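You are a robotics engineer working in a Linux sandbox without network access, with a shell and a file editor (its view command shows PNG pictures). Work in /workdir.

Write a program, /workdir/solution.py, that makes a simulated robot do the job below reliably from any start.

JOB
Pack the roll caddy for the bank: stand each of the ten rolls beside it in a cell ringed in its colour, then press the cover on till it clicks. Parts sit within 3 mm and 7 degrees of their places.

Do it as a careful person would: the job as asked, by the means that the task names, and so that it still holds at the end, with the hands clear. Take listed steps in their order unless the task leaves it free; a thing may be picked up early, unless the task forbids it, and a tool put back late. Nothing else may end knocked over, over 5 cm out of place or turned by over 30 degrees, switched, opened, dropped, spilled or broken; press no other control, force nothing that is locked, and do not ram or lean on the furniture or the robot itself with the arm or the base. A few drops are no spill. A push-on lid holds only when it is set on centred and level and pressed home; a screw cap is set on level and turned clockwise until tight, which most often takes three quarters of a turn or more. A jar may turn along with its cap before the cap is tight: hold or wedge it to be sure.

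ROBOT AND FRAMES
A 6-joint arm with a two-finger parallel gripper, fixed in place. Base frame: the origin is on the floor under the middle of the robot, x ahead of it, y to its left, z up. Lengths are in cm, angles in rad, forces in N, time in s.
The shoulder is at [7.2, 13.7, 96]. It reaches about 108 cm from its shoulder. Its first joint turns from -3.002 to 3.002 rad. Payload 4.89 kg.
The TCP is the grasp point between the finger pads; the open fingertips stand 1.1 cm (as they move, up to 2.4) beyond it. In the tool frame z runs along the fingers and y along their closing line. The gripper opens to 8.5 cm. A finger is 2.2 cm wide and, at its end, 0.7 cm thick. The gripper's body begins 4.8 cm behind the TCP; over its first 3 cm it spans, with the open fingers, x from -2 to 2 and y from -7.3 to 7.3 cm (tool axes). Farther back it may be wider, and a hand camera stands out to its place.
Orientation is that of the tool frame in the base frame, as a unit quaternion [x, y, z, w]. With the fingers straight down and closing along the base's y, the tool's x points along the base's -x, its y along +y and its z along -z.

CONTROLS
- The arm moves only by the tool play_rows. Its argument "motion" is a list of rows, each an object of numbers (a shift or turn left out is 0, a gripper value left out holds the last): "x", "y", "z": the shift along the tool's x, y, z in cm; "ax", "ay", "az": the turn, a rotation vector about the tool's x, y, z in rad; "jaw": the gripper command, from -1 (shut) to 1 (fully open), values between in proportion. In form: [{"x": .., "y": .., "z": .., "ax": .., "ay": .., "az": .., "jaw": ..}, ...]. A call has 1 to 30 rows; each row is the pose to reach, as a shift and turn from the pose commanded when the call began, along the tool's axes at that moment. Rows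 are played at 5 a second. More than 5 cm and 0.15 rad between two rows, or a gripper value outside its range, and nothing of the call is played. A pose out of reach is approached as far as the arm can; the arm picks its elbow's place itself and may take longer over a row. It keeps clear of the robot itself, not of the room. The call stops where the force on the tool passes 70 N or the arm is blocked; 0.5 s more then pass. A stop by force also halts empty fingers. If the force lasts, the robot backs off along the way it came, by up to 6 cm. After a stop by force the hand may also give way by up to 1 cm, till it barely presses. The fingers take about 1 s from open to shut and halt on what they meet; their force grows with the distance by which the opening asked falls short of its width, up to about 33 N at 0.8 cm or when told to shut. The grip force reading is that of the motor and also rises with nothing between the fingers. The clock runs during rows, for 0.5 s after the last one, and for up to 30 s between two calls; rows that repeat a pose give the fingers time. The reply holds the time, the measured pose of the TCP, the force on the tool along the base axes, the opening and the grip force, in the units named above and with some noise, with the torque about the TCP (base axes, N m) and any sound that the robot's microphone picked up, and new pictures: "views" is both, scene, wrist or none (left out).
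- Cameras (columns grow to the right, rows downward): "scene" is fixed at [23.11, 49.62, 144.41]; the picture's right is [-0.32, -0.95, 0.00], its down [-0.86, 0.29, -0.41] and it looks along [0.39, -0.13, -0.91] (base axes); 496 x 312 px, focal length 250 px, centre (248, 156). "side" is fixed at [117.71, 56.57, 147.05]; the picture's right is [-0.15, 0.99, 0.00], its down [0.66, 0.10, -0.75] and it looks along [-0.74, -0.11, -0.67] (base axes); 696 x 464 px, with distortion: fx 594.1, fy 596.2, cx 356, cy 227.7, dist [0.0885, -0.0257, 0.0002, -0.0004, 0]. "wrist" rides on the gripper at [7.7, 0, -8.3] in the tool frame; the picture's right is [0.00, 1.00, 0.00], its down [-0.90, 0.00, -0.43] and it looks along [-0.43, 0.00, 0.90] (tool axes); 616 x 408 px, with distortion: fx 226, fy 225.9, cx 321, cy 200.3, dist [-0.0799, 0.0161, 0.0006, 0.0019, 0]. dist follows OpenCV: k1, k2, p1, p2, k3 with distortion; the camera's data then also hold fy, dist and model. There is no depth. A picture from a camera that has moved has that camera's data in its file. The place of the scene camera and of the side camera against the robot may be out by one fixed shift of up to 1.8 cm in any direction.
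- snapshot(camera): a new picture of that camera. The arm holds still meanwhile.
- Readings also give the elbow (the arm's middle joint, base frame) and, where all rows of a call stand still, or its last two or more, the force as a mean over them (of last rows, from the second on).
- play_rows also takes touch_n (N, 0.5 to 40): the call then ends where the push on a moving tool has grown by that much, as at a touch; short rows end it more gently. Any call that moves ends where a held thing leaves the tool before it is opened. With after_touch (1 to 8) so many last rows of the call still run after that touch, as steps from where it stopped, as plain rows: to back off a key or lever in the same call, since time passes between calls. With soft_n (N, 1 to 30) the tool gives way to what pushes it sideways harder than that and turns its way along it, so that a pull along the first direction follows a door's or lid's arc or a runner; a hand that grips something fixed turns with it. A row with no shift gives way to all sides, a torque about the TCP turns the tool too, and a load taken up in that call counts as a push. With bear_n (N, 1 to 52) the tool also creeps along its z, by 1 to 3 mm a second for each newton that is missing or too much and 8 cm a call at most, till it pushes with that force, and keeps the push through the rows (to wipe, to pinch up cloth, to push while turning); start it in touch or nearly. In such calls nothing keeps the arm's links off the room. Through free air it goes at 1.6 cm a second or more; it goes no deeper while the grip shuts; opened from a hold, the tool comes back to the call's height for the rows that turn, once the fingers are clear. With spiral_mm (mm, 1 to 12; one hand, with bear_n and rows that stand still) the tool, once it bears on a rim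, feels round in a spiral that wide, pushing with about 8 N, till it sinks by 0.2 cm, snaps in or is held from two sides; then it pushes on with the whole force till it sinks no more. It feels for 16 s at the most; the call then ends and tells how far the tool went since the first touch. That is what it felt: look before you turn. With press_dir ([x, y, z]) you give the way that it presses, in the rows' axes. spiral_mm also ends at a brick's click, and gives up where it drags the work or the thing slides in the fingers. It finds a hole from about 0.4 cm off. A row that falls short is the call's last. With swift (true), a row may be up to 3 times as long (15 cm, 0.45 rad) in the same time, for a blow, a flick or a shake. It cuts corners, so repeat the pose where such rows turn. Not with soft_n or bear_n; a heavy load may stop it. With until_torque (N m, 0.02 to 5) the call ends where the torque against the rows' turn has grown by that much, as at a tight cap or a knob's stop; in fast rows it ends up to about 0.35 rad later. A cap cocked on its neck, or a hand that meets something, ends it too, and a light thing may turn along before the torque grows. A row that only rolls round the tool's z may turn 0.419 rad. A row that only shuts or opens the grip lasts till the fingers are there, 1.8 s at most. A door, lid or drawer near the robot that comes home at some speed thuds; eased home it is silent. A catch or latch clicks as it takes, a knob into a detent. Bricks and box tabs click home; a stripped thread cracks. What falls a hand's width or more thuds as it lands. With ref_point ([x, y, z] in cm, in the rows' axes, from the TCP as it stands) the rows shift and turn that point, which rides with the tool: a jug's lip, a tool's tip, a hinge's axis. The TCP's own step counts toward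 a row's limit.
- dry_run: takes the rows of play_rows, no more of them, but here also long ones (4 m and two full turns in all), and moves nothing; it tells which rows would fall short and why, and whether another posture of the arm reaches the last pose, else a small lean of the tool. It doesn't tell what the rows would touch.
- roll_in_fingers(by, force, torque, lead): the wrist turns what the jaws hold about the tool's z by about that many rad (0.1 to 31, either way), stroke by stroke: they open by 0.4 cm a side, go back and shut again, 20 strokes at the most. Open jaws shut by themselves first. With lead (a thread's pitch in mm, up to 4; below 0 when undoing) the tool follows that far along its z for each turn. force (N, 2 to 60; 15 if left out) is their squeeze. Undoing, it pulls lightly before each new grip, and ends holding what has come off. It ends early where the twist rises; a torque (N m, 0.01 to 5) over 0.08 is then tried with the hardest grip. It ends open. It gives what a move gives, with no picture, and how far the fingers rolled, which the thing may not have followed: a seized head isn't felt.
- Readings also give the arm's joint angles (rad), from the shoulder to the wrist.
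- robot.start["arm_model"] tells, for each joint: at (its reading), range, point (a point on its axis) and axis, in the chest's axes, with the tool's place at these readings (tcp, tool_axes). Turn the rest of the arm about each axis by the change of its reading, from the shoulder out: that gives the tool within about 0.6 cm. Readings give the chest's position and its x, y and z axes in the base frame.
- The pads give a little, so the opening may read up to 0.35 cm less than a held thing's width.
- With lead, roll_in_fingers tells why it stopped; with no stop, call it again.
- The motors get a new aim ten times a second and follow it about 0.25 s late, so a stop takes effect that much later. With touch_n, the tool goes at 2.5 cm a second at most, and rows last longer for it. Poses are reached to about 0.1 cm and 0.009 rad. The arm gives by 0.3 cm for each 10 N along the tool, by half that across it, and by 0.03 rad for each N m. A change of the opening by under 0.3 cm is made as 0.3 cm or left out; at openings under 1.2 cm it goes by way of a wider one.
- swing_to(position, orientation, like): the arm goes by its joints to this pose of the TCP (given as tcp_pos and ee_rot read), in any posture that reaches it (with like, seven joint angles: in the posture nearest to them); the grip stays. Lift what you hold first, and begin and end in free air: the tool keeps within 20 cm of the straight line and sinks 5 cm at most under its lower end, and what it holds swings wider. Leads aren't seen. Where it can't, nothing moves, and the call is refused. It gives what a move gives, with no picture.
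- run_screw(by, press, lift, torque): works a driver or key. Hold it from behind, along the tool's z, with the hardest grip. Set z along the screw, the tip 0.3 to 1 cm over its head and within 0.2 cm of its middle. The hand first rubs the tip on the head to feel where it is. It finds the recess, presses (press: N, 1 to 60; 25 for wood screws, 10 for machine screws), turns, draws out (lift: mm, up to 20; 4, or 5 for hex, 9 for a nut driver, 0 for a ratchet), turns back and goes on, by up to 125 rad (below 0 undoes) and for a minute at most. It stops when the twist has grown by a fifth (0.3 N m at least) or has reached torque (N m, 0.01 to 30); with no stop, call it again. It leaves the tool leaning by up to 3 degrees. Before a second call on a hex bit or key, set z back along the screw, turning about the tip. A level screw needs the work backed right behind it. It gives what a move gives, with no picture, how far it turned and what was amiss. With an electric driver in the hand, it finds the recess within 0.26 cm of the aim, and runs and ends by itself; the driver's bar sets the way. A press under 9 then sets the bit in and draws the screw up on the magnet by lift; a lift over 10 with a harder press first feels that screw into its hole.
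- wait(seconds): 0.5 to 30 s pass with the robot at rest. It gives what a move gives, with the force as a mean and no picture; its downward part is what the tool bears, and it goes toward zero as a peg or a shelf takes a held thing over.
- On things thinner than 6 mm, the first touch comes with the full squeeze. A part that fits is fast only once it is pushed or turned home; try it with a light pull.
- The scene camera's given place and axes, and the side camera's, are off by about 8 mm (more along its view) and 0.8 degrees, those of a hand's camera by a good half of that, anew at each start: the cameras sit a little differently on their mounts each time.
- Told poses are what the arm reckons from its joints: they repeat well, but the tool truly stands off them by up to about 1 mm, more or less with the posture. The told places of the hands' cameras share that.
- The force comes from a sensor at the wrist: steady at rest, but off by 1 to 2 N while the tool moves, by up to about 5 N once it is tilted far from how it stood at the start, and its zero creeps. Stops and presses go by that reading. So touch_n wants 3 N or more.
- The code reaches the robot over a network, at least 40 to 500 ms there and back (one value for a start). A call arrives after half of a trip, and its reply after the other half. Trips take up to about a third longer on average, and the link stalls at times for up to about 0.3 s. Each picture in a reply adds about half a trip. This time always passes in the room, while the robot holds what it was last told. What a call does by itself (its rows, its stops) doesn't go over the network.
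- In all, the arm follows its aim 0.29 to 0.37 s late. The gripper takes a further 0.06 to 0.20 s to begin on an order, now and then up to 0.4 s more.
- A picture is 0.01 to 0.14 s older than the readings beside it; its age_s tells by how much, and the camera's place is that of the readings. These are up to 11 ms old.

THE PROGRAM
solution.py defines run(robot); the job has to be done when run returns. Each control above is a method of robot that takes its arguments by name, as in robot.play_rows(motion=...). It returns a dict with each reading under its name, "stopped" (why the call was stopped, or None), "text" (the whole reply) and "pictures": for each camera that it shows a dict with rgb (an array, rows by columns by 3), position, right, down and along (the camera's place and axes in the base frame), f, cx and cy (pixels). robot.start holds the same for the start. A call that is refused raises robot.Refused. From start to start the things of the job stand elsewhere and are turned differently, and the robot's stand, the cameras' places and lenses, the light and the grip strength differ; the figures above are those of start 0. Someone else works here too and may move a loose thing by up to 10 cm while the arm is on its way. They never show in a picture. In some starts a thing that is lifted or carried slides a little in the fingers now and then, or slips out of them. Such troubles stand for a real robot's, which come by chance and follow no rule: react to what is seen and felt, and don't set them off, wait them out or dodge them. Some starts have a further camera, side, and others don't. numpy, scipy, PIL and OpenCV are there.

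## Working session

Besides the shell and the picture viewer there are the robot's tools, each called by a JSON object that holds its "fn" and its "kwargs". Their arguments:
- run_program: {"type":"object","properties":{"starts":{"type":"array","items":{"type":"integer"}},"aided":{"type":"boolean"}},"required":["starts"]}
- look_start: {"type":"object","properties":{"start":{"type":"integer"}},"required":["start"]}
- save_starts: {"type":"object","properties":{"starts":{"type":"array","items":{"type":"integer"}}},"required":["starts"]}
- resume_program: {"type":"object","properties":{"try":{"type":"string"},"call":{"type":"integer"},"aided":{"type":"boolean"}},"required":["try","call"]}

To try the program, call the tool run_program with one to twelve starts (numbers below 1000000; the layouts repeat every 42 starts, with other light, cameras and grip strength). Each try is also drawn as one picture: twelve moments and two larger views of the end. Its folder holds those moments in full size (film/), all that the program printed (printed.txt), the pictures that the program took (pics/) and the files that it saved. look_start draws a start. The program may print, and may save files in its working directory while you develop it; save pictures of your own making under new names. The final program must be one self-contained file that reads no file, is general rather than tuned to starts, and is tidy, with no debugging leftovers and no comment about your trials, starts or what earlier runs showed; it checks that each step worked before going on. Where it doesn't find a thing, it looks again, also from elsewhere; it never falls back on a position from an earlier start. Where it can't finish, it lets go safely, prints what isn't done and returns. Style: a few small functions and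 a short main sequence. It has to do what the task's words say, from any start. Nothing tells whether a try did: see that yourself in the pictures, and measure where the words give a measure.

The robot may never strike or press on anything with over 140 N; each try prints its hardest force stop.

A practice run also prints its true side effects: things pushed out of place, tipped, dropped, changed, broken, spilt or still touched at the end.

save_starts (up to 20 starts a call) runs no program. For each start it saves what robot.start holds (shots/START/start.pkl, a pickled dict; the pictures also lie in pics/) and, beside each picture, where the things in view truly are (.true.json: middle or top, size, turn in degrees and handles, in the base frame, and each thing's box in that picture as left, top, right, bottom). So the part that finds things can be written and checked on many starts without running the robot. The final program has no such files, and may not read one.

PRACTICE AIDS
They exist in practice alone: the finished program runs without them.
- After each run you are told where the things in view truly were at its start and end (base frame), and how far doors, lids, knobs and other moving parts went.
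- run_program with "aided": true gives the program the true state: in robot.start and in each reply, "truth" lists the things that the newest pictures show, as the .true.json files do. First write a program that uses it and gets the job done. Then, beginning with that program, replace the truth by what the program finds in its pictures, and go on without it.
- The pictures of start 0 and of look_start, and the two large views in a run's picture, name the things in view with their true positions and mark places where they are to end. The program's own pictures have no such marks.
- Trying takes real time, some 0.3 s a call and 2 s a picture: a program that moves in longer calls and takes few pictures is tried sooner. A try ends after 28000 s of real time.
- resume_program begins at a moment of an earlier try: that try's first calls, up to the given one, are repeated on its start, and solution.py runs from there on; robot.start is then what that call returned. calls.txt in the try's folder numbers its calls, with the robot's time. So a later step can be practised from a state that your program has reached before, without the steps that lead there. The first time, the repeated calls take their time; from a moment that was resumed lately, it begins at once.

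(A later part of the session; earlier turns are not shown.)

{"fn": "run_program", "kwargs": {"starts": [0,2,3,4,5,6,7,8,9,10,11,12], "aided": true}}

```text
start 0: the program ran to its end; ended at 29 s after 19 calls; force stops 0; side effects: none; picture: runs/006_start0/film.png
truly, at the start (base frame, cm): roll caddy middle [58.8, 71.6, 77.8], turned -45.0 degrees; red coin roll middle [30.5, 82.2, 79.9], turned -82.0 degrees; red coin roll middle [43.9, 76.9, 79.9], turned 7.0 degrees; blue coin roll middle [73.1, 56.8, 77.5], turned -133.0 degrees; blue coin roll middle [70.1, 53.6, 77.5], turned -133.0 degrees; blue coin roll middle [67.1, 50.4, 77.5], turned -133.0 degrees; blue coin roll middle [64.1, 47.2, 77.5], turned -133.0 degrees; green coin roll middle [33.2, 89.5, 79.4], turned 108.0 degrees; green coin roll middle [41.0, 73.7, 79.4], turned -82.0 degrees; orange coin roll middle [34.3, 77.4, 79.6], turned 64.0 degrees; orange coin roll middle [45.3, 88.2, 79.6], turned -129.0 degrees; caddy cover middle [51.1, 60.6, 80.6], turned -34.0 degrees
truly, at the end (base frame, cm): roll caddy middle [58.8, 71.6, 77.8], turned -45.0 degrees; red coin roll middle [30.5, 82.2, 79.9], turned -82.0 degrees; red coin roll middle [43.9, 76.9, 79.9], turned 7.0 degrees; blue coin roll middle [73.1, 56.8, 77.5], turned -133.0 degrees; blue coin roll middle [70.1, 53.6, 77.5], turned -133.0 degrees; blue coin roll middle [67.1, 50.4, 77.5], turned -133.0 degrees; blue coin roll middle [64.1, 47.2, 77.5], turned -133.0 degrees; green coin roll middle [33.2, 89.5, 79.4], turned 108.0 degrees; green coin roll middle [41.0, 73.7, 79.4], turned -82.0 degrees; orange coin roll middle [34.3, 77.4, 79.6], turned 64.0 degrees; orange coin roll middle [45.3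, 88.2, 79.6], turned -129.0 degrees; caddy cover middle [51.1, 60.6, 80.6], turned -34.0 degrees; nickel middle [57.9, 87.7, 76.5], turned -45.0 degrees; nickel middle [59.9, 85.8, 76.5], turned 5.0 degrees; nickel middle [59.9, 89.7, 76.5], turned 105.0 degrees; coin tray middle [61.1, 86.6, 77.3], turned -45.0 degrees
go [ 50.56  63.36 110.14] [ 0.03  0.01 -0.02] [-0.0037 -0.0015  0.0005] [0.784, 0.707, 0.0, 0.71, 1.415, 1.574, 0.0] [-0.2, -0.4, 0.8] 8.51 3.7
go [52.73 65.53 93.08] [-0.01  0.    0.05] [ 0.0026  0.0042 -0.0011] [0.782, 0.691, 0.0, 1.269, 2.225, 1.567, -0.002] [-0.9, 0.0, 0.4] 8.51 5.8
go [56.24 68.03 93.35] [ 0.01 -0.03 -0.02] [ 0.0025 -0.0033  0.0008] [0.82, 1.051, 0.0, 0.499, 1.466, 1.728, -1.093] [-0.2, -0.6, 1.1] 8.51 8.8
go [65.62 53.26 91.42] [ 0.    0.01 -0.07] [ 0.001  -0.0024 -0.0043] [0.525, 0.887, 0.0, 0.846, 1.599, 1.456, 0.696] [-0.2, -0.3, 0.4] 8.51 13.2
go [51.23 61.05 91.26] [-0.07 -0.03 -0.03] [0.0031 0.0011 0.0044] [0.648, 0.712, 0.0, 1.208, 1.843, 1.232, 1.328] [0.2, -0.6, -0.7] 8.51 15.3
go [58.51 68.33 90.03] [ 0.06  0.04 -0.02] [-0.0018  0.0028 -0.    ] [0.672, 0.827, 0.0, 1.159, 2.295, 1.258, 2.377] [-1.3, -0.5, -1.4] 8.51 17.9
go [40.7  78.27 95.03] [-0.11 -0.03  0.04] [-0.0018 -0.0019 -0.0022] [0.915, 0.757, 0.0, 1.155, 2.244, 1.279, 2.45] [-1.0, -0.9, -0.8] 8.51 20.1
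go [30.71 76.13 98.66] [-0.01 -0.05 -0.  ] [-0.0031 -0.006   0.0046] [1.101, 0.684, 0.0, 1.094, 1.943, 1.611, 0.222] [-0.6, -0.6, 0.0] 8.51 25.7
go [35.29 82.4  96.59] [0.03 0.02 0.01] [ 0.0036 -0.0043  0.0003] [1.073, 1.08, 0.0, 0.368, 1.45, 1.567, 1.248] [-0.2, -0.4, 0.8] 8.51 28.6

start 2: the program ran to its end; ended at 31 s after 19 calls; force stops 0; side effects: none; picture: runs/006_start2/film.png
truly, at the start (base frame, cm): roll caddy middle [62.2, 66.8, 77.8], turned -45.0 degrees; red coin roll middle [35.7, 89.2, 79.9], turned 11.0 degrees; red coin roll middle [44.3, 82.0, 79.9], turned 129.0 degrees; blue coin roll middle [74.3, 51.4, 77.5], turned -136.0 degrees; blue coin roll middle [71.2, 48.3, 77.5], turned -136.0 degrees; blue coin roll middle [68.0, 45.3, 77.5], turned -136.0 degrees; blue coin roll middle [64.8, 42.2, 77.5], turned -136.0 degrees; green coin roll middle [42.9, 72.9, 79.4], turned -7.0 degrees; green coin roll middle [50.3, 76.9, 79.4], turned -177.0 degrees; orange coin roll middle [39.5, 68.9, 79.6], turned -31.0 degrees; orange coin roll middle [44.1, 89.1, 79.6], turned 167.0 degrees; caddy cover middle [52.0, 56.6, 80.6], turned -47.0 degrees
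truly, at the end (base frame, cm): roll caddy middle [62.2, 66.8, 77.8], turned -45.0 degrees; red coin roll middle [35.7, 89.2, 79.9], turned 11.0 degrees; red coin roll middle [44.3, 82.0, 79.9], turned 129.0 degrees; blue coin roll middle [74.3, 51.4, 77.5], turned -136.0 degrees; blue coin roll middle [71.2, 48.3, 77.5], turned -136.0 degrees; blue coin roll middle [68.0, 45.3, 77.5], turned -136.0 degrees; blue coin roll middle [64.8, 42.2, 77.5], turned -136.0 degrees; green coin roll middle [42.9, 72.9, 79.4], turned -7.0 degrees; green coin roll middle [50.3, 76.9, 79.4], turned -177.0 degrees; orange coin roll middle [39.5, 68.9, 79.6], turned -31.0 degrees; orange coin roll middle [44.1, 89.1, 79.6], turned 167.0 degrees; caddy cover middle [52.0, 56.6, 80.6], turned -47.0 degrees; nickel middle [61.5, 84.2, 76.5], turned -45.0 degrees; nickel middle [63.4, 82.3, 76.5], turned 5.0 degrees; nickel middle [63.5, 86.2, 76.5], turned 105.0 degrees; coin tray middle [64.7, 83.1, 77.3], turned -45.0 degrees
go [ 53.96  58.56 110.14] [-0.   -0.01  0.02] [-0.0045  0.0003  0.0005] [0.709, 0.646, 0.0, 0.813, 1.457, 1.574, -0.077] [0.1, -0.3, 0.1] 8.51 3.6
go [56.13 60.73 93.08] [-0.08  0.04 -0.02] [ 0.0067 -0.0006 -0.0017] [0.702, 0.651, 0.0, 1.339, 2.25, 1.543, -0.079] [1.1, -0.2, 1.2] 8.51 6.0
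go [59.64 63.23 93.35] [ 0.08  0.03 -0.  ] [ 0.0011 -0.0022 -0.0021] [0.752, 0.97, 0.0, 0.654, 1.552, 1.731, -1.159] [-0.4, -0.4, 0.3] 8.51 9.3
go [69.02 48.46 91.42] [0.05 0.02 0.04] [ 0.001  -0.0005 -0.0023] [0.454, 0.88, 0.0, 0.853, 1.592, 1.468, 0.623] [-0.7, 0.6, -0.2] 8.51 14.1
go [54.63 56.25 91.26] [-0.11 -0.07 -0.06] [ 0.0021 -0.0025  0.0023] [0.567, 0.686, 0.0, 1.246, 1.824, 1.237, 1.244] [0.6, 0.1, -0.3] 8.51 16.4
go [61.91 63.53 90.03] [-0.01  0.03  0.06] [0.0013 0.0008 0.0049] [0.595, 0.794, 0.0, 1.213, 2.295, 1.237, 2.299] [0.6, -0.1, 0.5] 8.51 19.4
go [44.1  73.47 95.03] [ 0.06  0.03 -0.01] [ 0.0015 -0.0018 -0.0043] [0.838, 0.696, 0.0, 1.258, 2.265, 1.257, 2.375] [1.4, -0.2, 0.6] 8.51 21.9
go [34.11 71.33 98.66] [-0.06 -0.01 -0.05] [-0.0038  0.003  -0.0061] [1.03, 0.593, 0.0, 1.25, 2.019, 1.6, 0.161] [1.2, 0.0, 0.7] 8.51 27.9
go [38.69 77.6  96.59] [ 0.04 -0.01 -0.01] [ 0.0036 -0.0043  0.0043] [1.011, 0.923, 0.0, 0.67, 1.595, 1.566, 1.182] [-0.2, -0.2, -0.1] 8.51 31.1

start 3: the program ran to its end; ended at 32 s after 19 calls; force stops 0; side effects: none; picture: runs/006_start3/film.png
truly, at the start (base frame, cm): roll caddy middle [60.2, 68.8, 77.8], turned -41.0 degrees; red coin roll middle [43.2, 86.5, 79.9], turned 36.0 degrees; red coin roll middle [44.5, 75.3, 79.9], turned 134.0 degrees; blue coin roll middle [74.1, 52.6, 77.5], turned -123.0 degrees; blue coin roll middle [71.7, 48.9, 77.5], turned -123.0 degrees; blue coin roll middle [69.2, 45.3, 77.5], turned -123.0 degrees; blue coin roll middle [66.8, 41.6, 77.5], turned -123.0 degrees; green coin roll middle [29.2, 75.7, 79.4], turned 159.0 degrees; green coin roll middle [42.3, 80.6, 79.4], turned -59.0 degrees; orange coin roll middle [39.0, 68.0, 79.6], turned 68.0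 degrees; orange coin roll middle [36.2, 78.0, 79.6], turned 17.0 degrees; caddy cover middle [53.3, 57.8, 80.6], turned -44.0 degrees
truly, at the end (base frame, cm): roll caddy middle [60.2, 68.8, 77.8], turned -41.0 degrees; red coin roll middle [43.2, 86.5, 79.9], turned 36.0 degrees; red coin roll middle [44.5, 75.3, 79.9], turned 134.0 degrees; blue coin roll middle [74.1, 52.6, 77.5], turned -123.0 degrees; blue coin roll middle [71.7, 48.9, 77.5], turned -123.0 degrees; blue coin roll middle [69.2, 45.3, 77.5], turned -123.0 degrees; blue coin roll middle [66.8, 41.6, 77.5], turned -123.0 degrees; green coin roll middle [29.2, 75.7, 79.4], turned 159.0 degrees; green coin roll middle [42.3, 80.6, 79.4], turned -59.0 degrees; orange coin roll middle [39.0, 68.0, 79.6], turned 68.0 degrees; orange coin roll middle [36.2, 78.0, 79.6], turned 17.0 degrees; caddy cover middle [53.3, 57.8, 80.6], turned -44.0 degrees; nickel middle [61.5, 84.1, 76.5], turned -45.0 degrees; nickel middle [63.4, 82.2, 76.5], turned 5.0 degrees; nickel middle [63.5, 86.1, 76.5], turned 105.0 degrees; coin tray middle [64.7, 83.1, 77.3], turned -45.0 degrees
go [ 51.96  60.56 110.14] [0.02 0.03 0.02] [-0.0037 -0.0015 -0.0014] [0.745, 0.658, 0.0, 0.792, 1.449, 1.574, -0.038] [0.1, -0.5, 0.1] 8.5 3.2
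go [54.13 62.73 93.08] [-0.01  0.03 -0.  ] [ 0.0012 -0.0028 -0.0009] [0.742, 0.661, 0.0, 1.321, 2.239, 1.559, -0.04] [0.1, 0.1, 0.2] 8.5 5.7
go [57.64 65.23 93.35] [-0.03  0.05 -0.02] [-0.0008 -0.0009  0.0017] [0.787, 0.979, 0.0, 0.637, 1.543, 1.73, -1.129] [0.2, 0.1, -0.6] 8.5 9.1
go [67.02 50.46 91.42] [-0.03 -0.1  -0.07] [ 0.0033  0.0014 -0.0041] [0.487, 0.862, 0.0, 0.894, 1.62, 1.463, 0.658] [0.0, -0.1, -0.4] 8.5 13.9
go [52.63 58.25 91.26] [-0.01  0.01  0.06] [-0.0019 -0.0013  0.0035] [0.604, 0.689, 0.0, 1.241, 1.833, 1.232, 1.283] [-0.3, -0.6, -0.5] 8.5 16.3
go [59.91 65.53 90.03] [-0.01  0.    0.03] [ 0.0046 -0.002   0.0028] [0.632, 0.796, 0.0, 1.216, 2.314, 1.248, 2.339] [-0.4, -0.6, 0.2] 8.5 19.4
go [42.1  75.47 95.03] [ 0.   -0.02  0.1 ] [-0.0053 -0.0035 -0.0058] [0.873, 0.714, 0.0, 1.229, 2.257, 1.26, 2.41] [0.0, -0.5, 0.2] 8.5 22.1
go [32.11 73.33 98.66] [ 0.06  0.03 -0.05] [ 0.0021  0.001  -0.0003] [1.065, 0.625, 0.0, 1.196, 1.995, 1.602, 0.19] [-0.3, -0.1, -0.1] 8.5 28.2
go [36.69 79.6  96.59] [-0.09 -0.06  0.01] [-0.0018  0.0022  0.0043] [1.045, 0.967, 0.0, 0.586, 1.553, 1.573, 1.216] [-0.6, -0.3, -0.1] 8.5 31.5

start 4: the program ran to its end; ended at 32 s after 19 calls; force stops 0; side effects: none; picture: runs/006_start4/film.png
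truly, at the start (base frame, cm): roll caddy middle [51.8, 71.6, 77.8], turned -45.0 degrees; red coin roll middle [30.4, 85.4, 79.9], turned 29.0 degrees; red coin roll middle [36.3, 84.4, 79.9], turned -27.0 degrees; blue coin roll middle [64.5, 54.0, 77.5], turned -146.0 degrees; blue coin roll middle [60.8, 51.5, 77.5], turned -146.0 degrees; blue coin roll middle [57.2, 49.1, 77.5], turned -146.0 degrees; blue coin roll middle [53.6, 46.6, 77.5], turned -146.0 degrees; green coin roll middle [24.9, 94.0, 79.4], turned -176.0 degrees; green coin roll middle [41.7, 87.6, 79.4], turned 124.0 degrees; orange coin roll middle [28.8, 69.1, 79.6], turned -61.0 degrees; orange coin roll middle [31.5, 93.0, 79.6], turned 86.0 degrees; caddy cover middle [43.2, 62.7, 80.6], turned -41.0 degrees
truly, at the end (base frame, cm): roll caddy middle [51.8, 71.6, 77.8], turned -45.0 degrees; red coin roll middle [30.4, 85.4, 79.9], turned 29.0 degrees; red coin roll middle [36.3, 84.4, 79.9], turned -27.0 degrees; blue coin roll middle [64.5, 54.0, 77.5], turned -146.0 degrees; blue coin roll middle [60.8, 51.5, 77.5], turned -146.0 degrees; blue coin roll middle [57.2, 49.1, 77.5], turned -146.0 degrees; blue coin roll middle [53.6, 46.6, 77.5], turned -146.0 degrees; green coin roll middle [24.9, 94.0, 79.4], turned -176.0 degrees; green coin roll middle [41.7, 87.6, 79.4], turned 124.0 degrees; orange coin roll middle [28.8, 69.1, 79.6], turned -61.0 degrees; orange coin roll middle [31.5, 93.0, 79.6], turned 86.0 degrees; caddy cover middle [43.2, 62.7, 80.6], turned -41.0 degrees; nickel middle [50.9, 87.7, 76.5], turned -45.0 degrees; nickel middle [52.8, 85.8, 76.5], turned 5.0 degrees; nickel middle [52.9, 89.7, 76.5], turned 105.0 degrees; coin tray middle [54.1, 86.6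, 77.3], turned -45.0 degrees
go [ 43.56  63.36 110.14] [-0.01  0.02 -0.03] [-0.0037 -0.0015  0.0005] [0.855, 0.583, 0.0, 0.915, 1.496, 1.574, 0.068] [-0.6, 0.0, 0.1] 8.53 2.4
go [45.73 65.53 93.08] [-0.11  0.04  0.05] [ 0.0051 -0.0014  0.0004] [0.855, 0.607, 0.0, 1.41, 2.276, 1.583, 0.068] [-0.5, 0.4, 1.5] 8.53 5.0
go [49.24 68.03 93.35] [ 0.02 -0.03 -0.02] [-0.0012  0.0017  0.0005] [0.883, 0.895, 0.0, 0.791, 1.6, 1.721, -1.031] [-1.1, -0.3, -0.8] 8.53 8.6
go [58.62 53.26 91.42] [ 0.04 -0.01  0.05] [ 0.0013  0.0035 -0.0023] [0.572, 0.737, 0.0, 1.117, 1.728, 1.454, 0.742] [0.2, -0.5, -1.2] 8.53 13.6
go [44.23 61.05 91.26] [-0.04  0.05  0.06] [-0.0064  0.0008 -0.0037] [0.709, 0.614, 0.0, 1.379, 1.927, 1.229, 1.398] [1.1, -1.4, -0.8] 8.53 16.2
go [51.51 68.33 90.03] [-0.02 -0.08 -0.02] [-0.0035 -0.0047 -0.0005] [0.73, 0.728, 0.0, 1.353, 2.409, 1.271, 2.436] [0.5, -0.3, 0.5] 8.53 19.4
go [33.7  78.27 95.03] [-0.05  0.02 -0.14] [ 0.0044 -0.0002  0.0021] [0.993, 0.691, 0.0, 1.281, 2.328, 1.309, 2.522] [1.8, -1.3, 0.4] 8.53 22.2
go [23.71 76.13 98.66] [ 0.04  0.02 -0.05] [ 0.0027 -0.0009 -0.003 ] [1.185, 0.639, 0.0, 1.173, 1.977, 1.621, 0.312] [-0.2, 0.7, 0.4] 8.53 28.5
go [28.29 82.4  96.59] [-0.01 -0.06  0.06] [0.0025 0.0058 0.0003] [1.15, 0.967, 0.0, 0.586, 1.557, 1.574, 1.325] [-0.6, 0.1, 0.2] 8.53 31.9

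start 5: the program ran to its end; ended at 30 s after 19 calls; force stops 0; side effects: none; picture: runs/006_start5/film.png
truly, at the start (base frame, cm): roll caddy middle [61.0, 61.6, 77.8], turned -44.0 degrees; red coin roll middle [39.8, 68.5, 79.9], turned 8.0 degrees; red coin roll middle [40.4, 57.2, 79.9], turned 71.0 degrees; blue coin roll middle [75.4, 47.3, 77.5], turned -133.0 degrees; blue coin roll middle [72.4, 44.1, 77.5], turned -133.0 degrees; blue coin roll middle [69.4, 40.9, 77.5], turned -133.0 degrees; blue coin roll middle [66.4, 37.7, 77.5], turned -133.0 degrees; green coin roll middle [44.2, 75.1, 79.4], turned -78.0 degrees; green coin roll middle [53.7, 74.5, 79.4], turned -86.0 degrees; orange coin roll middle [36.9, 63.2, 79.6], turned -141.0 degrees; orange coin roll middle [48.8, 78.0, 79.6], turned 7.0 degrees; caddy cover middle [53.0, 49.2, 80.6], turned -49.0 degrees
truly, at the end (base frame, cm): roll caddy middle [61.0, 61.6, 77.8], turned -44.0 degrees; red coin roll middle [39.8, 68.5, 79.9], turned 8.0 degrees; red coin roll middle [40.4, 57.2, 79.9], turned 71.0 degrees; blue coin roll middle [75.4, 47.3, 77.5], turned -133.0 degrees; blue coin roll middle [72.4, 44.1, 77.5], turned -133.0 degrees; blue coin roll middle [69.4, 40.9, 77.5], turned -133.0 degrees; blue coin roll middle [66.4, 37.7, 77.5], turned -133.0 degrees; green coin roll middle [44.2, 75.1, 79.4], turned -78.0 degrees; green coin roll middle [53.7, 74.5, 79.4], turned -86.0 degrees; orange coin roll middle [36.9, 63.2, 79.6], turned -141.0 degrees; orange coin roll middle [48.8, 78.0, 79.6], turned 7.0 degrees; caddy cover middle [53.0, 49.2, 80.6], turned -49.0 degrees; nickel middle [61.5, 77.1, 76.5], turned -45.0 degrees; nickel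 middle [63.4, 75.2, 76.5], turned 5.0 degrees; nickel middle [63.5, 79.1, 76.5], turned 105.0 degrees; coin tray middle [64.7, 76.0, 77.3], turned -45.0 degrees
go [ 52.76  53.36 110.14] [ 0.04 -0.02 -0.06] [ 0.0022  0.0052 -0.0014] [0.66, 0.499, 0.0, 1.047, 1.552, 1.569, -0.124] [-0.1, 0.1, -0.3] 8.51 2.9
go [54.93 55.53 93.08] [-0.13 -0.08  0.1 ] [-0.0036 -0.0027 -0.0029] [0.658, 0.545, 0.0, 1.511, 2.313, 1.543, -0.122] [-0.7, 0.0, -0.1] 8.51 5.3
go [58.44 58.03 93.35] [ 0.03  0.04 -0.1 ] [-0.0012 -0.001   0.0061] [0.716, 0.808, 0.0, 0.96, 1.705, 1.733, -1.208] [-0.9, 0.4, 0.4] 8.51 8.5
go [67.82 43.26 91.42] [0.01 0.02 0.02] [ 0.0008 -0.0044 -0.0044] [0.4, 0.77, 0.0, 1.054, 1.674, 1.473, 0.571] [-0.2, -0.7, 0.7] 8.51 13.1
go [53.43 51.05 91.26] [-0.08 -0.01 -0.07] [0.0026 0.0038 0.0005] [0.515, 0.586, 0.0, 1.41, 1.873, 1.246, 1.192] [0.6, -0.7, 1.5] 8.51 15.4
go [60.71 58.33 90.03] [-0.04  0.01  0.  ] [-0.0058 -0.0015 -0.0024] [0.541, 0.696, 0.0, 1.389, 2.349, 1.215, 2.246] [-0.8, -0.8, -0.4] 8.51 18.3
go [42.9  68.27 95.03] [-0.05 -0.07 -0.06] [0.004  0.0029 0.0034] [0.799, 0.579, 0.0, 1.454, 2.33, 1.25, 2.328] [-0.5, -0.5, -0.3] 8.51 21.0
go [32.91 66.13 98.66] [-0.07 -0.02  0.02] [-0.0005 -0.0026  0.0017] [1.004, 0.469, 0.0, 1.44, 2.082, 1.593, 0.129] [-0.5, -0.4, -0.5] 8.51 26.8
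go [37.49 72.4  96.59] [0.11 0.03 0.01] [ 0.004  -0.0003 -0.0017] [0.988, 0.754, 0.0, 0.976, 1.733, 1.569, 1.164] [-0.6, -0.6, 0.3] 8.51 29.9

start 6: the program ran to its end; ended at 29 s after 19 calls; force stops 0; side effects: none; picture: runs/006_start6/film.png
truly, at the start (base frame, cm): roll caddy middle [59.2, 49.6, 77.8], turned -45.0 degrees; red coin roll middle [28.8, 70.1, 79.9], turned 72.0 degrees; red coin roll middle [42.2, 55.3, 79.9], turned -163.0 degrees; blue coin roll middle [71.3, 32.7, 77.5], turned -132.0 degrees; blue coin roll middle [68.3, 29.4, 77.5], turned -132.0 degrees; blue coin roll middle [65.4, 26.2, 77.5], turned -132.0 degrees; blue coin roll middle [62.4, 22.9, 77.5], turned -132.0 degrees; green coin roll middle [35.9, 68.2, 79.4], turned 36.0 degrees; green coin roll middle [43.9, 61.2, 79.4], turned 79.0 degrees; orange coin roll middle [37.1, 60.5, 79.6], turned -128.0 degrees; orange coin roll middle [48.0, 66.3, 79.6], turned 103.0 degrees; caddy cover middle [50.0, 38.6, 80.6], turned -46.0 degrees; nickel middle [58.0, 66.5, 76.5], turned -45.0 degrees; nickel middle [59.9, 64.6, 76.5], turned 5.0 degrees; coin tray middle [61.1, 65.4, 77.3], turned -45.0 degrees; nickel middle [59.9, 68.5, 76.5], turned 105.0 degrees
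truly, at the end (base frame, cm): roll caddy middle [59.2, 49.6, 77.8], turned -45.0 degrees; red coin roll middle [28.8, 70.1, 79.9], turned 72.0 degrees; red coin roll middle [42.2, 55.3, 79.9], turned -163.0 degrees; blue coin roll middle [71.3, 32.7, 77.5], turned -132.0 degrees; blue coin roll middle [68.3, 29.4, 77.5], turned -132.0 degrees; blue coin roll middle [65.4, 26.2, 77.5], turned -132.0 degrees; blue coin roll middle [62.4, 22.9, 77.5], turned -132.0 degrees; green coin roll middle [35.9, 68.2, 79.4], turned 36.0 degrees; green coin roll middle [43.9, 61.2, 79.4], turned 79.0 degrees; orange coin roll middle [37.1, 60.5, 79.6], turned -128.0 degrees; orange coin roll middle [48.0, 66.3, 79.6], turned 103.0 degrees; caddy cover middle [50.0, 38.6, 80.6], turned -46.0 degrees; nickel middle [58.0, 66.5, 76.5], turned -45.0 degrees; nickel middle [59.9, 64.6, 76.5], turned 5.0 degrees; nickel middle [59.9, 68.5, 76.5], turned 105.0 degrees; coin tray middle [61.1, 65.4, 77.3], turned -45.0 degrees
go [ 50.96  41.36 110.14] [ 0.04 -0.03 -0.01] [ 0.0015 -0.0037  0.0005] [0.522, 0.253, 0.0, 1.389, 1.639, 1.571, -0.264] [-0.5, 0.1, -0.3] 8.53 2.3
go [53.13 43.53 93.08] [0.02 0.06 0.01] [-0.0055  0.003  -0.0001] [0.511, 0.342, 0.0, 1.827, 2.426, 1.504, -0.267] [-0.1, -0.8, 0.0] 8.53 4.6
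go [56.64 46.03 93.35] [-0.02  0.02 -0.  ] [0.0026 0.004  0.002 ] [0.6, 0.555, 0.0, 1.393, 1.904, 1.735, -1.318] [-0.1, 0.0, 0.4] 8.53 7.9
go [66.02 31.26 91.42] [ 0.04 -0.04  0.03] [-0.0007  0.0037 -0.0025] [0.255, 0.586, 0.0, 1.365, 1.794, 1.501, 0.426] [0.1, -0.3, -0.4] 8.53 12.5
go [51.63 39.05 91.26] [-0.02 -0.    0.03] [-0.0028  0.0014  0.0015] [0.36, 0.401, 0.0, 1.684, 1.908, 1.272, 1.03] [0.9, -0.5, -0.9] 8.53 14.8
go [58.91 46.33 90.03] [0.01 0.02 0.04] [-0.0036 -0.0075 -0.0006] [0.391, 0.506, 0.0, 1.702, 2.419, 1.176, 2.091] [0.7, -1.7, -0.8] 8.53 17.7
go [41.1  56.27 95.03] [-0.01  0.   -0.07] [ 0.0061  0.0074 -0.0005] [0.681, 0.347, 0.0, 1.803, 2.405, 1.22, 2.21] [0.8, -1.6, -0.7] 8.53 20.2
go [31.11 54.13 98.66] [ 0.05 -0.05 -0.03] [-0.0051 -0.0024  0.0003] [0.915, 0.209, 0.0, 1.805, 2.187, 1.583, 0.04] [0.7, -0.9, -0.1] 8.53 26.0
go [35.69 60.4  96.59] [-0.07  0.07 -0.01] [ 0.0036 -0.0043 -0.0037] [0.913, 0.464, 0.0, 1.45, 1.916, 1.566, 1.093] [-0.1, -0.3, -0.1] 8.53 29.1

start 7: the program ran to its end; ended at 35 s after 19 calls; force stops 0; side effects: none; picture: runs/006_start7/film.png
truly, at the start (base frame, cm): roll caddy middle [55.3, 52.5, 77.8], turned -46.0 degrees; red coin roll middle [29.4, 63.2, 79.9], turned 140.0 degrees; red coin roll middle [40.5, 61.2, 79.9], turned 2.0 degrees; blue coin roll middle [65.6, 37.4, 77.5], turned -135.0 degrees; blue coin roll middle [62.5, 34.3, 77.5], turned -135.0 degrees; blue coin roll middle [59.4, 31.2, 77.5], turned -135.0 degrees; blue coin roll middle [56.3, 28.1, 77.5], turned -135.0 degrees; green coin roll middle [30.1, 51.9, 79.4], turned 153.0 degrees; green coin roll middle [47.7, 65.0, 79.4], turned -91.0 degrees; orange coin roll middle [35.1, 55.4, 79.6], turned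 66.0 degrees; orange coin roll middle [42.6, 72.0, 79.6], turned 0.0 degrees; caddy cover middle [44.5, 44.7, 80.6], turned -46.0 degrees; nickel middle [54.4, 70.0, 76.5], turned -45.0 degrees; nickel middle [56.3, 68.1, 76.5], turned 5.0 degrees; nickel middle [58.2, 66.2, 76.5], turned 55.0 degrees; coin tray middle [57.6, 69.0, 77.3], turned -45.0 degrees
truly, at the end (base frame, cm): roll caddy middle [55.3, 52.5, 77.8], turned -46.0 degrees; red coin roll middle [29.4, 63.2, 79.9], turned 140.0 degrees; red coin roll middle [40.5, 61.2, 79.9], turned 2.0 degrees; blue coin roll middle [65.6, 37.4, 77.5], turned -135.0 degrees; blue coin roll middle [62.5, 34.3, 77.5], turned -135.0 degrees; blue coin roll middle [59.4, 31.2, 77.5], turned -135.0 degrees; blue coin roll middle [56.3, 28.1, 77.5], turned -135.0 degrees; green coin roll middle [30.1, 51.9, 79.4], turned 153.0 degrees; green coin roll middle [47.7, 65.0, 79.4], turned -91.0 degrees; orange coin roll middle [35.1, 55.4, 79.6], turned 66.0 degrees; orange coin roll middle [42.6, 72.0, 79.6], turned 0.0 degrees; caddy cover middle [44.5, 44.7, 80.6], turned -46.0 degrees; nickel middle [54.4, 70.0, 76.5], turned -45.0 degrees; nickel middle [56.3, 68.1, 76.5], turned 5.0 degrees; nickel middle [56.4, 72.0, 76.5], turned 105.0 degrees; coin tray middle [57.6, 69.0, 77.3], turned -45.0 degrees
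go [ 47.06  44.26 110.14] [-0.01 -0.05 -0.06] [ 0.0003  0.0045 -0.0058] [0.599, 0.229, 0.0, 1.421, 1.655, 1.571, -0.183] [-0.2, 0.5, -0.2] 8.51 2.5
go [49.23 46.43 93.08] [-0.08 -0.09  0.01] [ 0.0035 -0.0066  0.0051] [0.586, 0.326, 0.0, 1.847, 2.423, 1.517, -0.197] [0.5, 0.0, 0.2] 8.51 5.3
go [52.74 48.93 93.35] [ 0.02  0.04 -0.02] [-0.0019 -0.0027  0.0004] [0.67, 0.545, 0.0, 1.408, 1.899, 1.74, -1.248] [-0.1, -0.6, 0.4] 8.51 9.1
go [62.12 34.16 91.42] [-0.02 -0.03 -0.03] [-0.0008 -0.0003 -0.0045] [0.311, 0.538, 0.0, 1.445, 1.829, 1.491, 0.483] [-0.3, 0.5, -0.2] 8.51 14.6
go [47.73 41.95 91.26] [-0.04 -0.03  0.06] [-0.0018 -0.0058  0.0055] [0.426, 0.37, 0.0, 1.737, 1.948, 1.253, 1.094] [0.5, 0.5, 0.1] 8.51 17.3
go [55.01 49.23 90.03] [ 0.08 -0.09  0.06] [ 0.0058 -0.002  -0.0028] [0.463, 0.483, 0.0, 1.749, 2.477, 1.204, 2.169] [0.1, 0.3, 0.0] 8.51 20.8
go [37.2  59.17 95.03] [-0.09  0.09 -0.12] [-0.004   0.0022  0.0003] [0.763, 0.358, 0.0, 1.799, 2.435, 1.236, 2.293] [1.4, 0.1, -0.3] 8.51 23.7
go [27.21 57.03 98.66] [-0.02 -0.04  0.01] [-0.0021 -0.0033  0.0045] [1.002, 0.236, 0.0, 1.77, 2.175, 1.593, 0.124] [1.1, -0.2, -0.3] 8.51 30.4
go [31.79 63.3  96.59] [0.04 0.04 0.  ] [ 0.      0.     -0.0037] [0.986, 0.49, 0.0, 1.412, 1.902, 1.571, 1.164] [0.4, -0.6, 0.3] 8.51 34.0

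start 8: the program ran to its end; ended at 31 s after 19 calls; force stops 0; side effects: none; picture: runs/006_start8/film.png
truly, at the start (base frame, cm): roll caddy middle [58.7, 62.4, 77.8], turned 133.0 degrees; red coin roll middle [41.8, 75.4, 79.9], turned -44.0 degrees; red coin roll middle [45.3, 69.4, 79.9], turned -108.0 degrees; blue coin roll middle [75.0, 50.2, 77.5], turned -141.0 degrees; blue coin roll middle [71.6, 47.4, 77.5], turned -141.0 degrees; blue coin roll middle [68.2, 44.6, 77.5], turned -141.0 degrees; blue coin roll middle [64.8, 41.8, 77.5], turned -141.0 degrees; green coin roll middle [32.2, 82.3, 79.4], turned 92.0 degrees; green coin roll middle [48.0, 78.2, 79.4], turned -70.0 degrees; orange coin roll middle [35.4, 72.1, 79.6], turned 67.0 degrees; orange coin roll middle [42.6, 84.7, 79.6], turned -179.0 degrees; caddy cover middle [47.3, 55.0, 80.6], turned -50.0 degrees; roll rest middle [69.9, 46.0, 76.4], turned -51.0 degrees
truly, at the end (base frame, cm): roll caddy middle [58.7, 62.4, 77.8], turned 133.0 degrees; red coin roll middle [41.8, 75.4, 79.9], turned -44.0 degrees; red coin roll middle [45.3, 69.4, 79.9], turned -108.0 degrees; blue coin roll middle [75.0, 50.2, 77.5], turned -141.0 degrees; blue coin roll middle [71.6, 47.4, 77.5], turned -141.0 degrees; blue coin roll middle [68.2, 44.6, 77.5], turned -141.0 degrees; blue coin roll middle [64.8, 41.8, 77.5], turned -141.0 degrees; green coin roll middle [32.2, 82.3, 79.4], turned 92.0 degrees; green coin roll middle [48.0, 78.2, 79.4], turned -70.0 degrees; orange coin roll middle [35.4, 72.1, 79.6], turned 67.0 degrees; orange coin roll middle [42.6, 84.7, 79.6], turned -179.0 degrees; caddy cover middle [47.3, 55.0, 80.6], turned -50.0 degrees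; nickel middle [58.0, 80.6, 76.5], turned -45.0 degrees; nickel middle [59.9, 78.7, 76.5], turned 5.0 degrees; nickel middle [60.0, 82.6, 76.5], turned 105.0 degrees; coin tray middle [61.2, 79.5, 77.3], turned -45.0 degrees
go [ 50.46  54.16 110.14] [-0.03 -0.01  0.03] [-0.0008  0.0018  0.0031] [0.691, 0.478, 0.0, 1.077, 1.555, 1.571, -0.098] [0.1, -0.4, -0.2] 8.53 2.5
go [52.63 56.33 93.08] [-0.02 -0.04 -0.03] [-0.0007  0.0007 -0.0033] [0.686, 0.529, 0.0, 1.543, 2.332, 1.546, -0.091] [-0.2, 0.4, 0.2] 8.53 4.9
go [56.14 58.83 93.35] [0.05 0.   0.02] [0.0002 0.0006 0.0034] [0.742, 0.785, 0.0, 0.995, 1.712, 1.731, -1.176] [-1.1, -0.9, -0.2] 8.53 8.4
go [65.52 44.06 91.42] [-0.09  0.02 -0.01] [-0.003  -0.0001 -0.0027] [0.424, 0.73, 0.0, 1.126, 1.709, 1.475, 0.593] [0.6, 0.3, -0.2] 8.53 13.2
go [51.13 51.85 91.26] [0.05 0.02 0.05] [ 0.0017 -0.0001 -0.0022] [0.541, 0.564, 0.0, 1.447, 1.894, 1.241, 1.222] [1.3, 1.0, -0.6] 8.53 15.6
go [58.41 59.13 90.03] [-0.03 -0.02 -0.02] [-0.0008  0.001   0.0016] [0.569, 0.672, 0.0, 1.436, 2.386, 1.229, 2.274] [0.4, 1.0, 0.0] 8.53 18.6
go [40.6  69.07 95.03] [-0.06 -0.03  0.07] [ 0.0024 -0.0031 -0.0012] [0.833, 0.569, 0.0, 1.477, 2.356, 1.253, 2.367] [1.4, 1.4, -0.1] 8.53 21.1
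go [30.61 66.93 98.66] [-0.01  0.01  0.01] [ 0.0056 -0.0018 -0.0006] [1.038, 0.469, 0.0, 1.44, 2.082, 1.595, 0.162] [0.1, 0.2, 0.3] 8.53 27.4
go [35.19 73.2  96.59] [-0.04  0.03  0.02] [0.0025 0.0058 0.0023] [1.023, 0.749, 0.0, 0.984, 1.737, 1.576, 1.194] [0.1, -0.4, -0.4] 8.53 30.6

start 9: the program ran to its end; ended at 27 s after 19 calls; force stops 0; side effects: none; picture: runs/006_start9/film.png
truly, at the start (base frame, cm): roll caddy middle [69.4, 61.0, 77.8], turned -45.0 degrees; red coin roll middle [51.0, 82.6, 79.9], turned 46.0 degrees; red coin roll middle [55.1, 71.2, 79.9], turned 70.0 degrees; blue coin roll middle [84.2, 43.7, 77.5], turned -137.0 degrees; blue coin roll middle [81.0, 40.7, 77.5], turned -137.0 degrees; blue coin roll middle [77.7, 37.8, 77.5], turned -137.0 degrees; blue coin roll middle [74.5, 34.8, 77.5], turned -137.0 degrees; green coin roll middle [41.9, 73.1, 79.4], turned -96.0 degrees; green coin roll middle [59.4, 74.0, 79.4], turned 94.0 degrees; orange coin roll middle [48.4, 69.4, 79.6], turned 141.0 degrees; orange coin roll middle [54.4, 77.8, 79.6], turned 105.0 degrees; caddy cover middle [60.1, 50.6, 80.6], turned 130.0 degrees
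truly, at the end (base frame, cm): roll caddy middle [69.4, 61.0, 77.8], turned -45.0 degrees; red coin roll middle [51.0, 82.6, 79.9], turned 46.0 degrees; red coin roll middle [55.1, 71.2, 79.9], turned 70.0 degrees; blue coin roll middle [84.2, 43.7, 77.5], turned -137.0 degrees; blue coin roll middle [81.0, 40.7, 77.5], turned -137.0 degrees; blue coin roll middle [77.7, 37.8, 77.5], turned -137.0 degrees; blue coin roll middle [74.5, 34.8, 77.5], turned -137.0 degrees; green coin roll middle [41.9, 73.1, 79.4], turned -96.0 degrees; green coin roll middle [59.4, 74.0, 79.4], turned 94.0 degrees; orange coin roll middle [48.4, 69.4, 79.6], turned 141.0 degrees; orange coin roll middle [54.4, 77.8, 79.6], turned 105.0 degrees; caddy cover middle [56.8, 54.6, 80.6], turned 130.0 degrees; nickel middle [68.6, 77.1, 76.5], turned -45.0 degrees; nickel middle [70.5, 75.2, 76.5], turned 5.0 degrees; nickel middle [70.6, 79.1, 76.5], turned 105.0 degrees; coin tray middle [71.8, 76.0, 77.3], turned -45.0 degrees
go [ 61.16  52.76 110.14] [ 0.06 -0.02 -0.09] [0.0055 0.0023 0.0005] [0.585, 0.665, 0.0, 0.784, 1.449, 1.566, -0.202] [-0.6, -0.1, 0.2] 8.51 3.5
go [63.33 54.93 93.08] [-0.06 -0.07  0.11] [-0.0056 -0.0016  0.0018] [0.579, 0.661, 0.0, 1.314, 2.232, 1.524, -0.201] [-0.2, -0.7, -0.2] 8.51 5.4
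go [66.84 57.43 93.35] [ 0.01  0.07 -0.02] [-0.0007 -0.001   0.0005] [0.646, 0.979, 0.0, 0.642, 1.571, 1.738, -1.271] [0.1, -0.1, -0.1] 8.51 8.3
go [76.22 42.66 91.42] [-0.03  0.01 -0.01] [-0.0032 -0.0021 -0.0027] [0.356, 0.984, 0.0, 0.656, 1.485, 1.484, 0.529] [-0.3, 0.1, 0.0] 8.51 12.7
go [61.83 50.45 91.26] [ 0.   -0.05 -0.  ] [ 0.0028 -0.0007  0.0025] [0.452, 0.733, 0.0, 1.152, 1.738, 1.253, 1.122] [-0.4, 0.3, 0.0] 8.51 14.6
go [69.11 57.73 90.03] [ 0.01  0.03 -0.01] [ 0.0024 -0.0019 -0.0006] [0.48, 0.829, 0.0, 1.141, 2.218, 1.206, 2.185] [-0.7, -0.5, -0.5] 8.51 17.1
go [51.3  67.67 95.03] [-0.03 -0.11  0.04] [ 0.0004  0.0041 -0.0003] [0.712, 0.674, 0.0, 1.285, 2.222, 1.223, 2.241] [-0.4, -0.2, -0.5] 8.51 19.2
go [41.31 65.53 98.66] [-0.01  0.04 -0.  ] [-0.0016  0.0038 -0.0018] [0.897, 0.538, 0.0, 1.339, 2.054, 1.576, 0.026] [-0.1, 0.1, -0.3] 8.51 24.6
go [45.89 71.8  96.59] [-0.   -0.02 -0.01] [-0.0063 -0.0035 -0.0017] [0.899, 0.855, 0.0, 0.794, 1.644, 1.569, 1.077] [-0.4, -0.1, 0.1] 8.51 27.3

start 10: the program ran to its end; ended at 33 s after 19 calls; force stops 0; side effects: none; picture: runs/006_start10/film.png
truly, at the start (base frame, cm): roll caddy middle [51.8, 57.4, 77.8], turned -45.0 degrees; red coin roll middle [30.3, 66.7, 79.9], turned -29.0 degrees; red coin roll middle [35.0, 65.4, 79.9], turned -13.0 degrees; blue coin roll middle [64.8, 43.4, 77.5], turned -140.0 degrees; blue coin roll middle [61.4, 40.5, 77.5], turned -140.0 degrees; blue coin roll middle [58.1, 37.7, 77.5], turned -140.0 degrees; blue coin roll middle [54.7, 34.8, 77.5], turned -140.0 degrees; green coin roll middle [27.4, 57.9, 79.4], turned -142.0 degrees; green coin roll middle [40.1, 73.4, 79.4], turned -104.0 degrees; orange coin roll middle [31.5, 61.0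, 79.6], turned -44.0 degrees; orange coin roll middle [31.9, 73.7, 79.6], turned -153.0 degrees; caddy cover middle [41.8, 48.0, 80.6], turned -34.0 degrees
truly, at the end (base frame, cm): roll caddy middle [51.8, 57.4, 77.8], turned -45.0 degrees; red coin roll middle [30.3, 66.7, 79.9], turned -29.0 degrees; red coin roll middle [35.0, 65.4, 79.9], turned -13.0 degrees; blue coin roll middle [64.8, 43.4, 77.5], turned -140.0 degrees; blue coin roll middle [61.4, 40.5, 77.5], turned -140.0 degrees; blue coin roll middle [58.1, 37.7, 77.5], turned -140.0 degrees; blue coin roll middle [54.7, 34.8, 77.5], turned -140.0 degrees; green coin roll middle [27.4, 57.9, 79.4], turned -142.0 degrees; green coin roll middle [40.1, 73.4, 79.4], turned -104.0 degrees; orange coin roll middle [31.5, 61.0, 79.6], turned -44.0 degrees; orange coin roll middle [31.9, 73.7, 79.6], turned -153.0 degrees; caddy cover middle [41.8, 48.0, 80.6], turned -34.0 degrees; nickel middle [50.9, 73.5, 76.5], turned -45.0 degrees; nickel middle [52.8, 71.6, 76.5], turned 5.0 degrees; nickel middle [52.9, 75.5, 76.5], turned 105.0 degrees; coin tray middle [54.1, 72.5, 77.3], turned -45.0 degrees
go [ 43.56  49.16 110.14] [ 0.01 -0.07 -0.01] [0.     0.     0.0031] [0.7, 0.269, 0.0, 1.37, 1.637, 1.571, -0.089] [-0.1, -0.4, 0.5] 8.5 2.5
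go [45.73 51.33 93.08] [-0.02  0.03  0.03] [ 0.0024 -0.0021 -0.0056] [0.695, 0.36, 0.0, 1.803, 2.423, 1.546, -0.082] [-0.9, -0.6, 1.9] 8.5 5.2
go [49.24 53.83 93.35] [-0.    0.02  0.03] [-0.0043 -0.0031 -0.0042] [0.757, 0.579, 0.0, 1.347, 1.861, 1.735, -1.154] [-0.1, -0.9, 0.6] 8.5 8.8
go [58.62 39.06 91.42] [ 0.11  0.1  -0.04] [-0.0037 -0.      0.0054] [0.398, 0.534, 0.0, 1.454, 1.84, 1.478, 0.562] [0.5, 0.7, 0.9] 8.5 13.9
go [44.23 46.85 91.26] [-0.02 -0.01  0.06] [ 0.0028 -0.0007  0.0025] [0.527, 0.38, 0.0, 1.731, 1.993, 1.241, 1.204] [0.7, 1.2, 1.1] 8.5 16.6
go [51.51 54.13 90.03] [ 0.01 -0.07 -0.06] [-0.0043 -0.006  -0.0036] [0.559, 0.504, 0.0, 1.728, 2.506, 1.222, 2.269] [0.1, 0.1, 1.9] 8.5 20.0
go [33.7  64.07 95.03] [-0.07  0.11 -0.09] [0.0018 0.0028 0.    ] [0.864, 0.414, 0.0, 1.726, 2.456, 1.269, 2.396] [0.4, 0.1, 2.2] 8.5 22.8
go [23.71 61.93 98.66] [ 0.03  0.   -0.02] [-0.0038 -0.006  -0.0043] [1.098, 0.319, 0.0, 1.656, 2.142, 1.611, 0.225] [-0.3, -0.3, 0.7] 8.5 29.3
go [28.29 68.2  96.59] [-0.04  0.07  0.01] [ 0.008  -0.0007  0.0023] [1.066, 0.565, 0.0, 1.293, 1.866, 1.567, 1.239] [0.1, 0.1, 1.0] 8.5 32.8

start 11: the program ran to its end; ended at 28 s after 19 calls; force stops 0; side effects: none; picture: runs/006_start11/film.png
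truly, at the start (base frame, cm): roll caddy middle [55.3, 75.1, 77.8], turned -45.0 degrees; red coin roll middle [31.6, 82.7, 79.9], turned -79.0 degrees; red coin roll middle [36.8, 84.6, 79.9], turned -10.0 degrees; blue coin roll middle [67.9, 59.3, 77.5], turned -144.0 degrees; blue coin roll middle [64.3, 56.7, 77.5], turned -144.0 degrees; blue coin roll middle [60.8, 54.1, 77.5], turned -144.0 degrees; blue coin roll middle [57.2, 51.5, 77.5], turned -144.0 degrees; green coin roll middle [26.3, 84.2, 79.4], turned 21.0 degrees; green coin roll middle [44.6, 84.5, 79.4], turned -125.0 degrees; orange coin roll middle [36.3, 76.8, 79.6], turned 30.0 degrees; orange coin roll middle [44.5, 91.2, 79.6], turned -133.0 degrees; caddy cover middle [44.4, 64.1, 80.6], turned -44.0 degrees
truly, at the end (base frame, cm): roll caddy middle [55.3, 75.1, 77.8], turned -45.0 degrees; red coin roll middle [31.6, 82.7, 79.9], turned -79.0 degrees; red coin roll middle [36.8, 84.6, 79.9], turned -10.0 degrees; blue coin roll middle [67.9, 59.3, 77.5], turned -144.0 degrees; blue coin roll middle [64.3, 56.7, 77.5], turned -144.0 degrees; blue coin roll middle [60.8, 54.1, 77.5], turned -144.0 degrees; blue coin roll middle [57.2, 51.5, 77.5], turned -144.0 degrees; green coin roll middle [26.3, 84.2, 79.4], turned 21.0 degrees; green coin roll middle [44.6, 84.5, 79.4], turned -125.0 degrees; orange coin roll middle [36.3, 76.8, 79.6], turned 30.0 degrees; orange coin roll middle [44.5, 91.2, 79.6], turned -133.0 degrees; caddy cover middle [44.4, 64.1, 80.6], turned -44.0 degrees; nickel middle [54.4, 91.2, 76.5], turned -45.0 degrees; nickel middle [56.3, 89.3, 76.5], turned 5.0 degrees; nickel middle [56.4, 93.2, 76.5], turned 105.0 degrees; coin tray middle [57.6,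 90.2, 77.3], turned -45.0 degrees
go [ 47.06  66.86 110.14] [-0.   -0.01  0.  ] [ 0.0052 -0.0022  0.0023] [0.846, 0.744, 0.0, 0.646, 1.388, 1.566, 0.059] [0.5, -0.7, 0.6] 8.51 2.7
go [49.23 69.03 93.08] [ 0.05 -0.05  0.05] [-0.0063  0.0003  0.0019] [0.852, 0.717, 0.0, 1.22, 2.199, 1.593, 0.063] [0.7, 0.3, 0.7] 8.51 4.8
go [52.74 71.53 93.35] [0.04 0.01 0.02] [-0.002   0.0002 -0.004 ] [0.878, 1.105, 0.0, 0.389, 1.407, 1.721, -1.033] [0.4, 0.4, 0.0] 8.51 7.8
go [62.12 56.76 91.42] [ 0.04 -0.03 -0.07] [ 0.0005 -0.0025  0.0016] [0.585, 0.878, 0.0, 0.866, 1.614, 1.449, 0.749] [0.2, 0.1, -0.5] 8.51 12.3
go [47.73 64.55 91.26] [-0.06  0.08  0.04] [ 0.0007 -0.0021 -0.0005] [0.714, 0.726, 0.0, 1.187, 1.855, 1.225, 1.401] [0.4, -0.3, -0.7] 8.51 14.4
go [55.01 71.83 90.03] [ 0.1  -0.06  0.02] [ 0.0024 -0.0019 -0.0006] [0.735, 0.838, 0.0, 1.145, 2.314, 1.279, 2.442] [-0.2, 1.0, 0.3] 8.51 17.0
go [37.2  81.77 95.03] [-0.05 -0.03 -0.06] [0.0012 0.0028 0.0028] [0.979, 0.801, 0.0, 1.08, 2.229, 1.306, 2.508] [0.1, 0.3, -0.6] 8.51 19.3
go [27.21 79.63 98.66] [-0.01  0.02 -0.02] [-0.0012 -0.0024 -0.0063] [1.162, 0.75, 0.0, 0.981, 1.897, 1.62, 0.291] [0.5, 0.5, 0.6] 8.51 24.9
go [31.79 85.9  96.59] [-0.34 -0.48  0.07] [0.0092 0.0133 0.0624] [1.133, 1.248, 0.0, 0.033, 1.292, 1.581, 1.244] [-0.1, 0.9, 0.0] 8.51 27.6

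start 12: the program ran to its end; ended at 33 s after 19 calls; force stops 0; side effects: none; picture: runs/006_start12/film.png
truly, at the start (base frame, cm): roll caddy middle [56.1, 57.8, 77.8], turned 138.0 degrees; red coin roll middle [33.1, 74.5, 79.9], turned -114.0 degrees; red coin roll middle [39.6, 72.5, 79.9], turned -4.0 degrees; blue coin roll middle [68.6, 43.5, 77.5], turned -138.0 degrees; blue coin roll middle [65.3, 40.6, 77.5], turned -138.0 degrees; blue coin roll middle [62.1, 37.7, 77.5], turned -138.0 degrees; blue coin roll middle [58.8, 34.7, 77.5], turned -138.0 degrees; green coin roll middle [24.5, 67.7, 79.4], turned -137.0 degrees; green coin roll middle [44.2, 70.4, 79.4], turned 36.0 degrees; orange coin roll middle [31.8, 60.4, 79.6], turned 71.0 degrees; orange coin roll middle [37.2, 65.5, 79.6], turned -24.0 degrees; caddy cover middle [45.8, 48.6, 80.6], turned -45.0 degrees
truly, at the end (base frame, cm): roll caddy middle [56.1, 57.8, 77.8], turned 138.0 degrees; red coin roll middle [33.1, 74.5, 79.9], turned -114.0 degrees; red coin roll middle [39.6, 72.5, 79.9], turned -4.0 degrees; blue coin roll middle [68.6, 43.5, 77.5], turned -138.0 degrees; blue coin roll middle [65.3, 40.6, 77.5], turned -138.0 degrees; blue coin roll middle [62.1, 37.7, 77.5], turned -138.0 degrees; blue coin roll middle [58.8, 34.7, 77.5], turned -138.0 degrees; green coin roll middle [24.5, 67.7, 79.4], turned -137.0 degrees; green coin roll middle [44.2, 70.4, 79.4], turned 36.0 degrees; orange coin roll middle [31.8, 60.4, 79.6], turned 71.0 degrees; orange coin roll middle [37.2, 65.5, 79.6], turned -24.0 degrees; caddy cover middle [45.8, 48.6, 80.6], turned -45.0 degrees; nickel middle [54.4, 77.1, 76.5], turned -45.0 degrees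; nickel middle [56.4, 75.2, 76.5], turned 5.0 degrees; coin tray middle [57.6, 76.0, 77.3], turned -45.0 degrees; nickel middle [56.4, 79.1, 76.5], turned 105.0 degrees
go [ 47.86  49.56 110.14] [ 0.01 -0.05 -0.02] [0.0029 0.0034 0.0031] [0.66, 0.34, 0.0, 1.274, 1.618, 1.569, -0.127] [-0.3, 0.2, 0.3] 8.51 3.3
go [50.03 51.73 93.08] [-0.02 -0.03  0.05] [-0.0005 -0.0055 -0.0052] [0.656, 0.421, 0.0, 1.707, 2.384, 1.539, -0.12] [-0.9, 0.4, 0.1] 8.51 5.9
go [53.54 54.23 93.35] [ 0.02 -0.02 -0.02] [-0.0033 -0.0043  0.0031] [0.721, 0.649, 0.0, 1.234, 1.82, 1.737, -1.197] [-0.3, -0.1, 0.2] 8.51 9.5
go [62.92 39.46 91.42] [-0.06 -0.01  0.03] [-0.001   0.0017 -0.0005] [0.38, 0.614, 0.0, 1.319, 1.785, 1.482, 0.548] [0.2, -0.8, 0.2] 8.51 14.5
go [48.53 47.25 91.26] [ 0.02 -0.   -0.01] [ 0.0047 -0.0017  0.0021] [0.497, 0.454, 0.0, 1.62, 1.946, 1.243, 1.175] [0.9, -0.9, -0.6] 8.51 17.1
go [55.81 54.53 90.03] [-0.02  0.06 -0.01] [-0.0021  0.0024  0.0013] [0.532, 0.569, 0.0, 1.611, 2.442, 1.22, 2.236] [-0.3, 0.7, -0.4] 8.51 20.3
go [38.   64.47 95.03] [ 0.06 -0.02  0.04] [ 0.0058  0.0028 -0.0049] [0.813, 0.459, 0.0, 1.649, 2.41, 1.255, 2.351] [0.1, 0.3, -0.7] 8.51 23.1
go [28.01 62.33 98.66] [-0.02 -0.04 -0.02] [ 0.0043  0.     -0.005 ] [1.035, 0.351, 0.0, 1.616, 2.14, 1.595, 0.166] [-0.4, 0.8, -0.2] 8.51 29.4
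go [32.59 68.6  96.59] [-0.   -0.01 -0.02] [-0.0003 -0.004   0.0043] [1.016, 0.613, 0.0, 1.215, 1.827, 1.567, 1.187] [-1.1, 0.0, 1.0] 8.51 32.8
```

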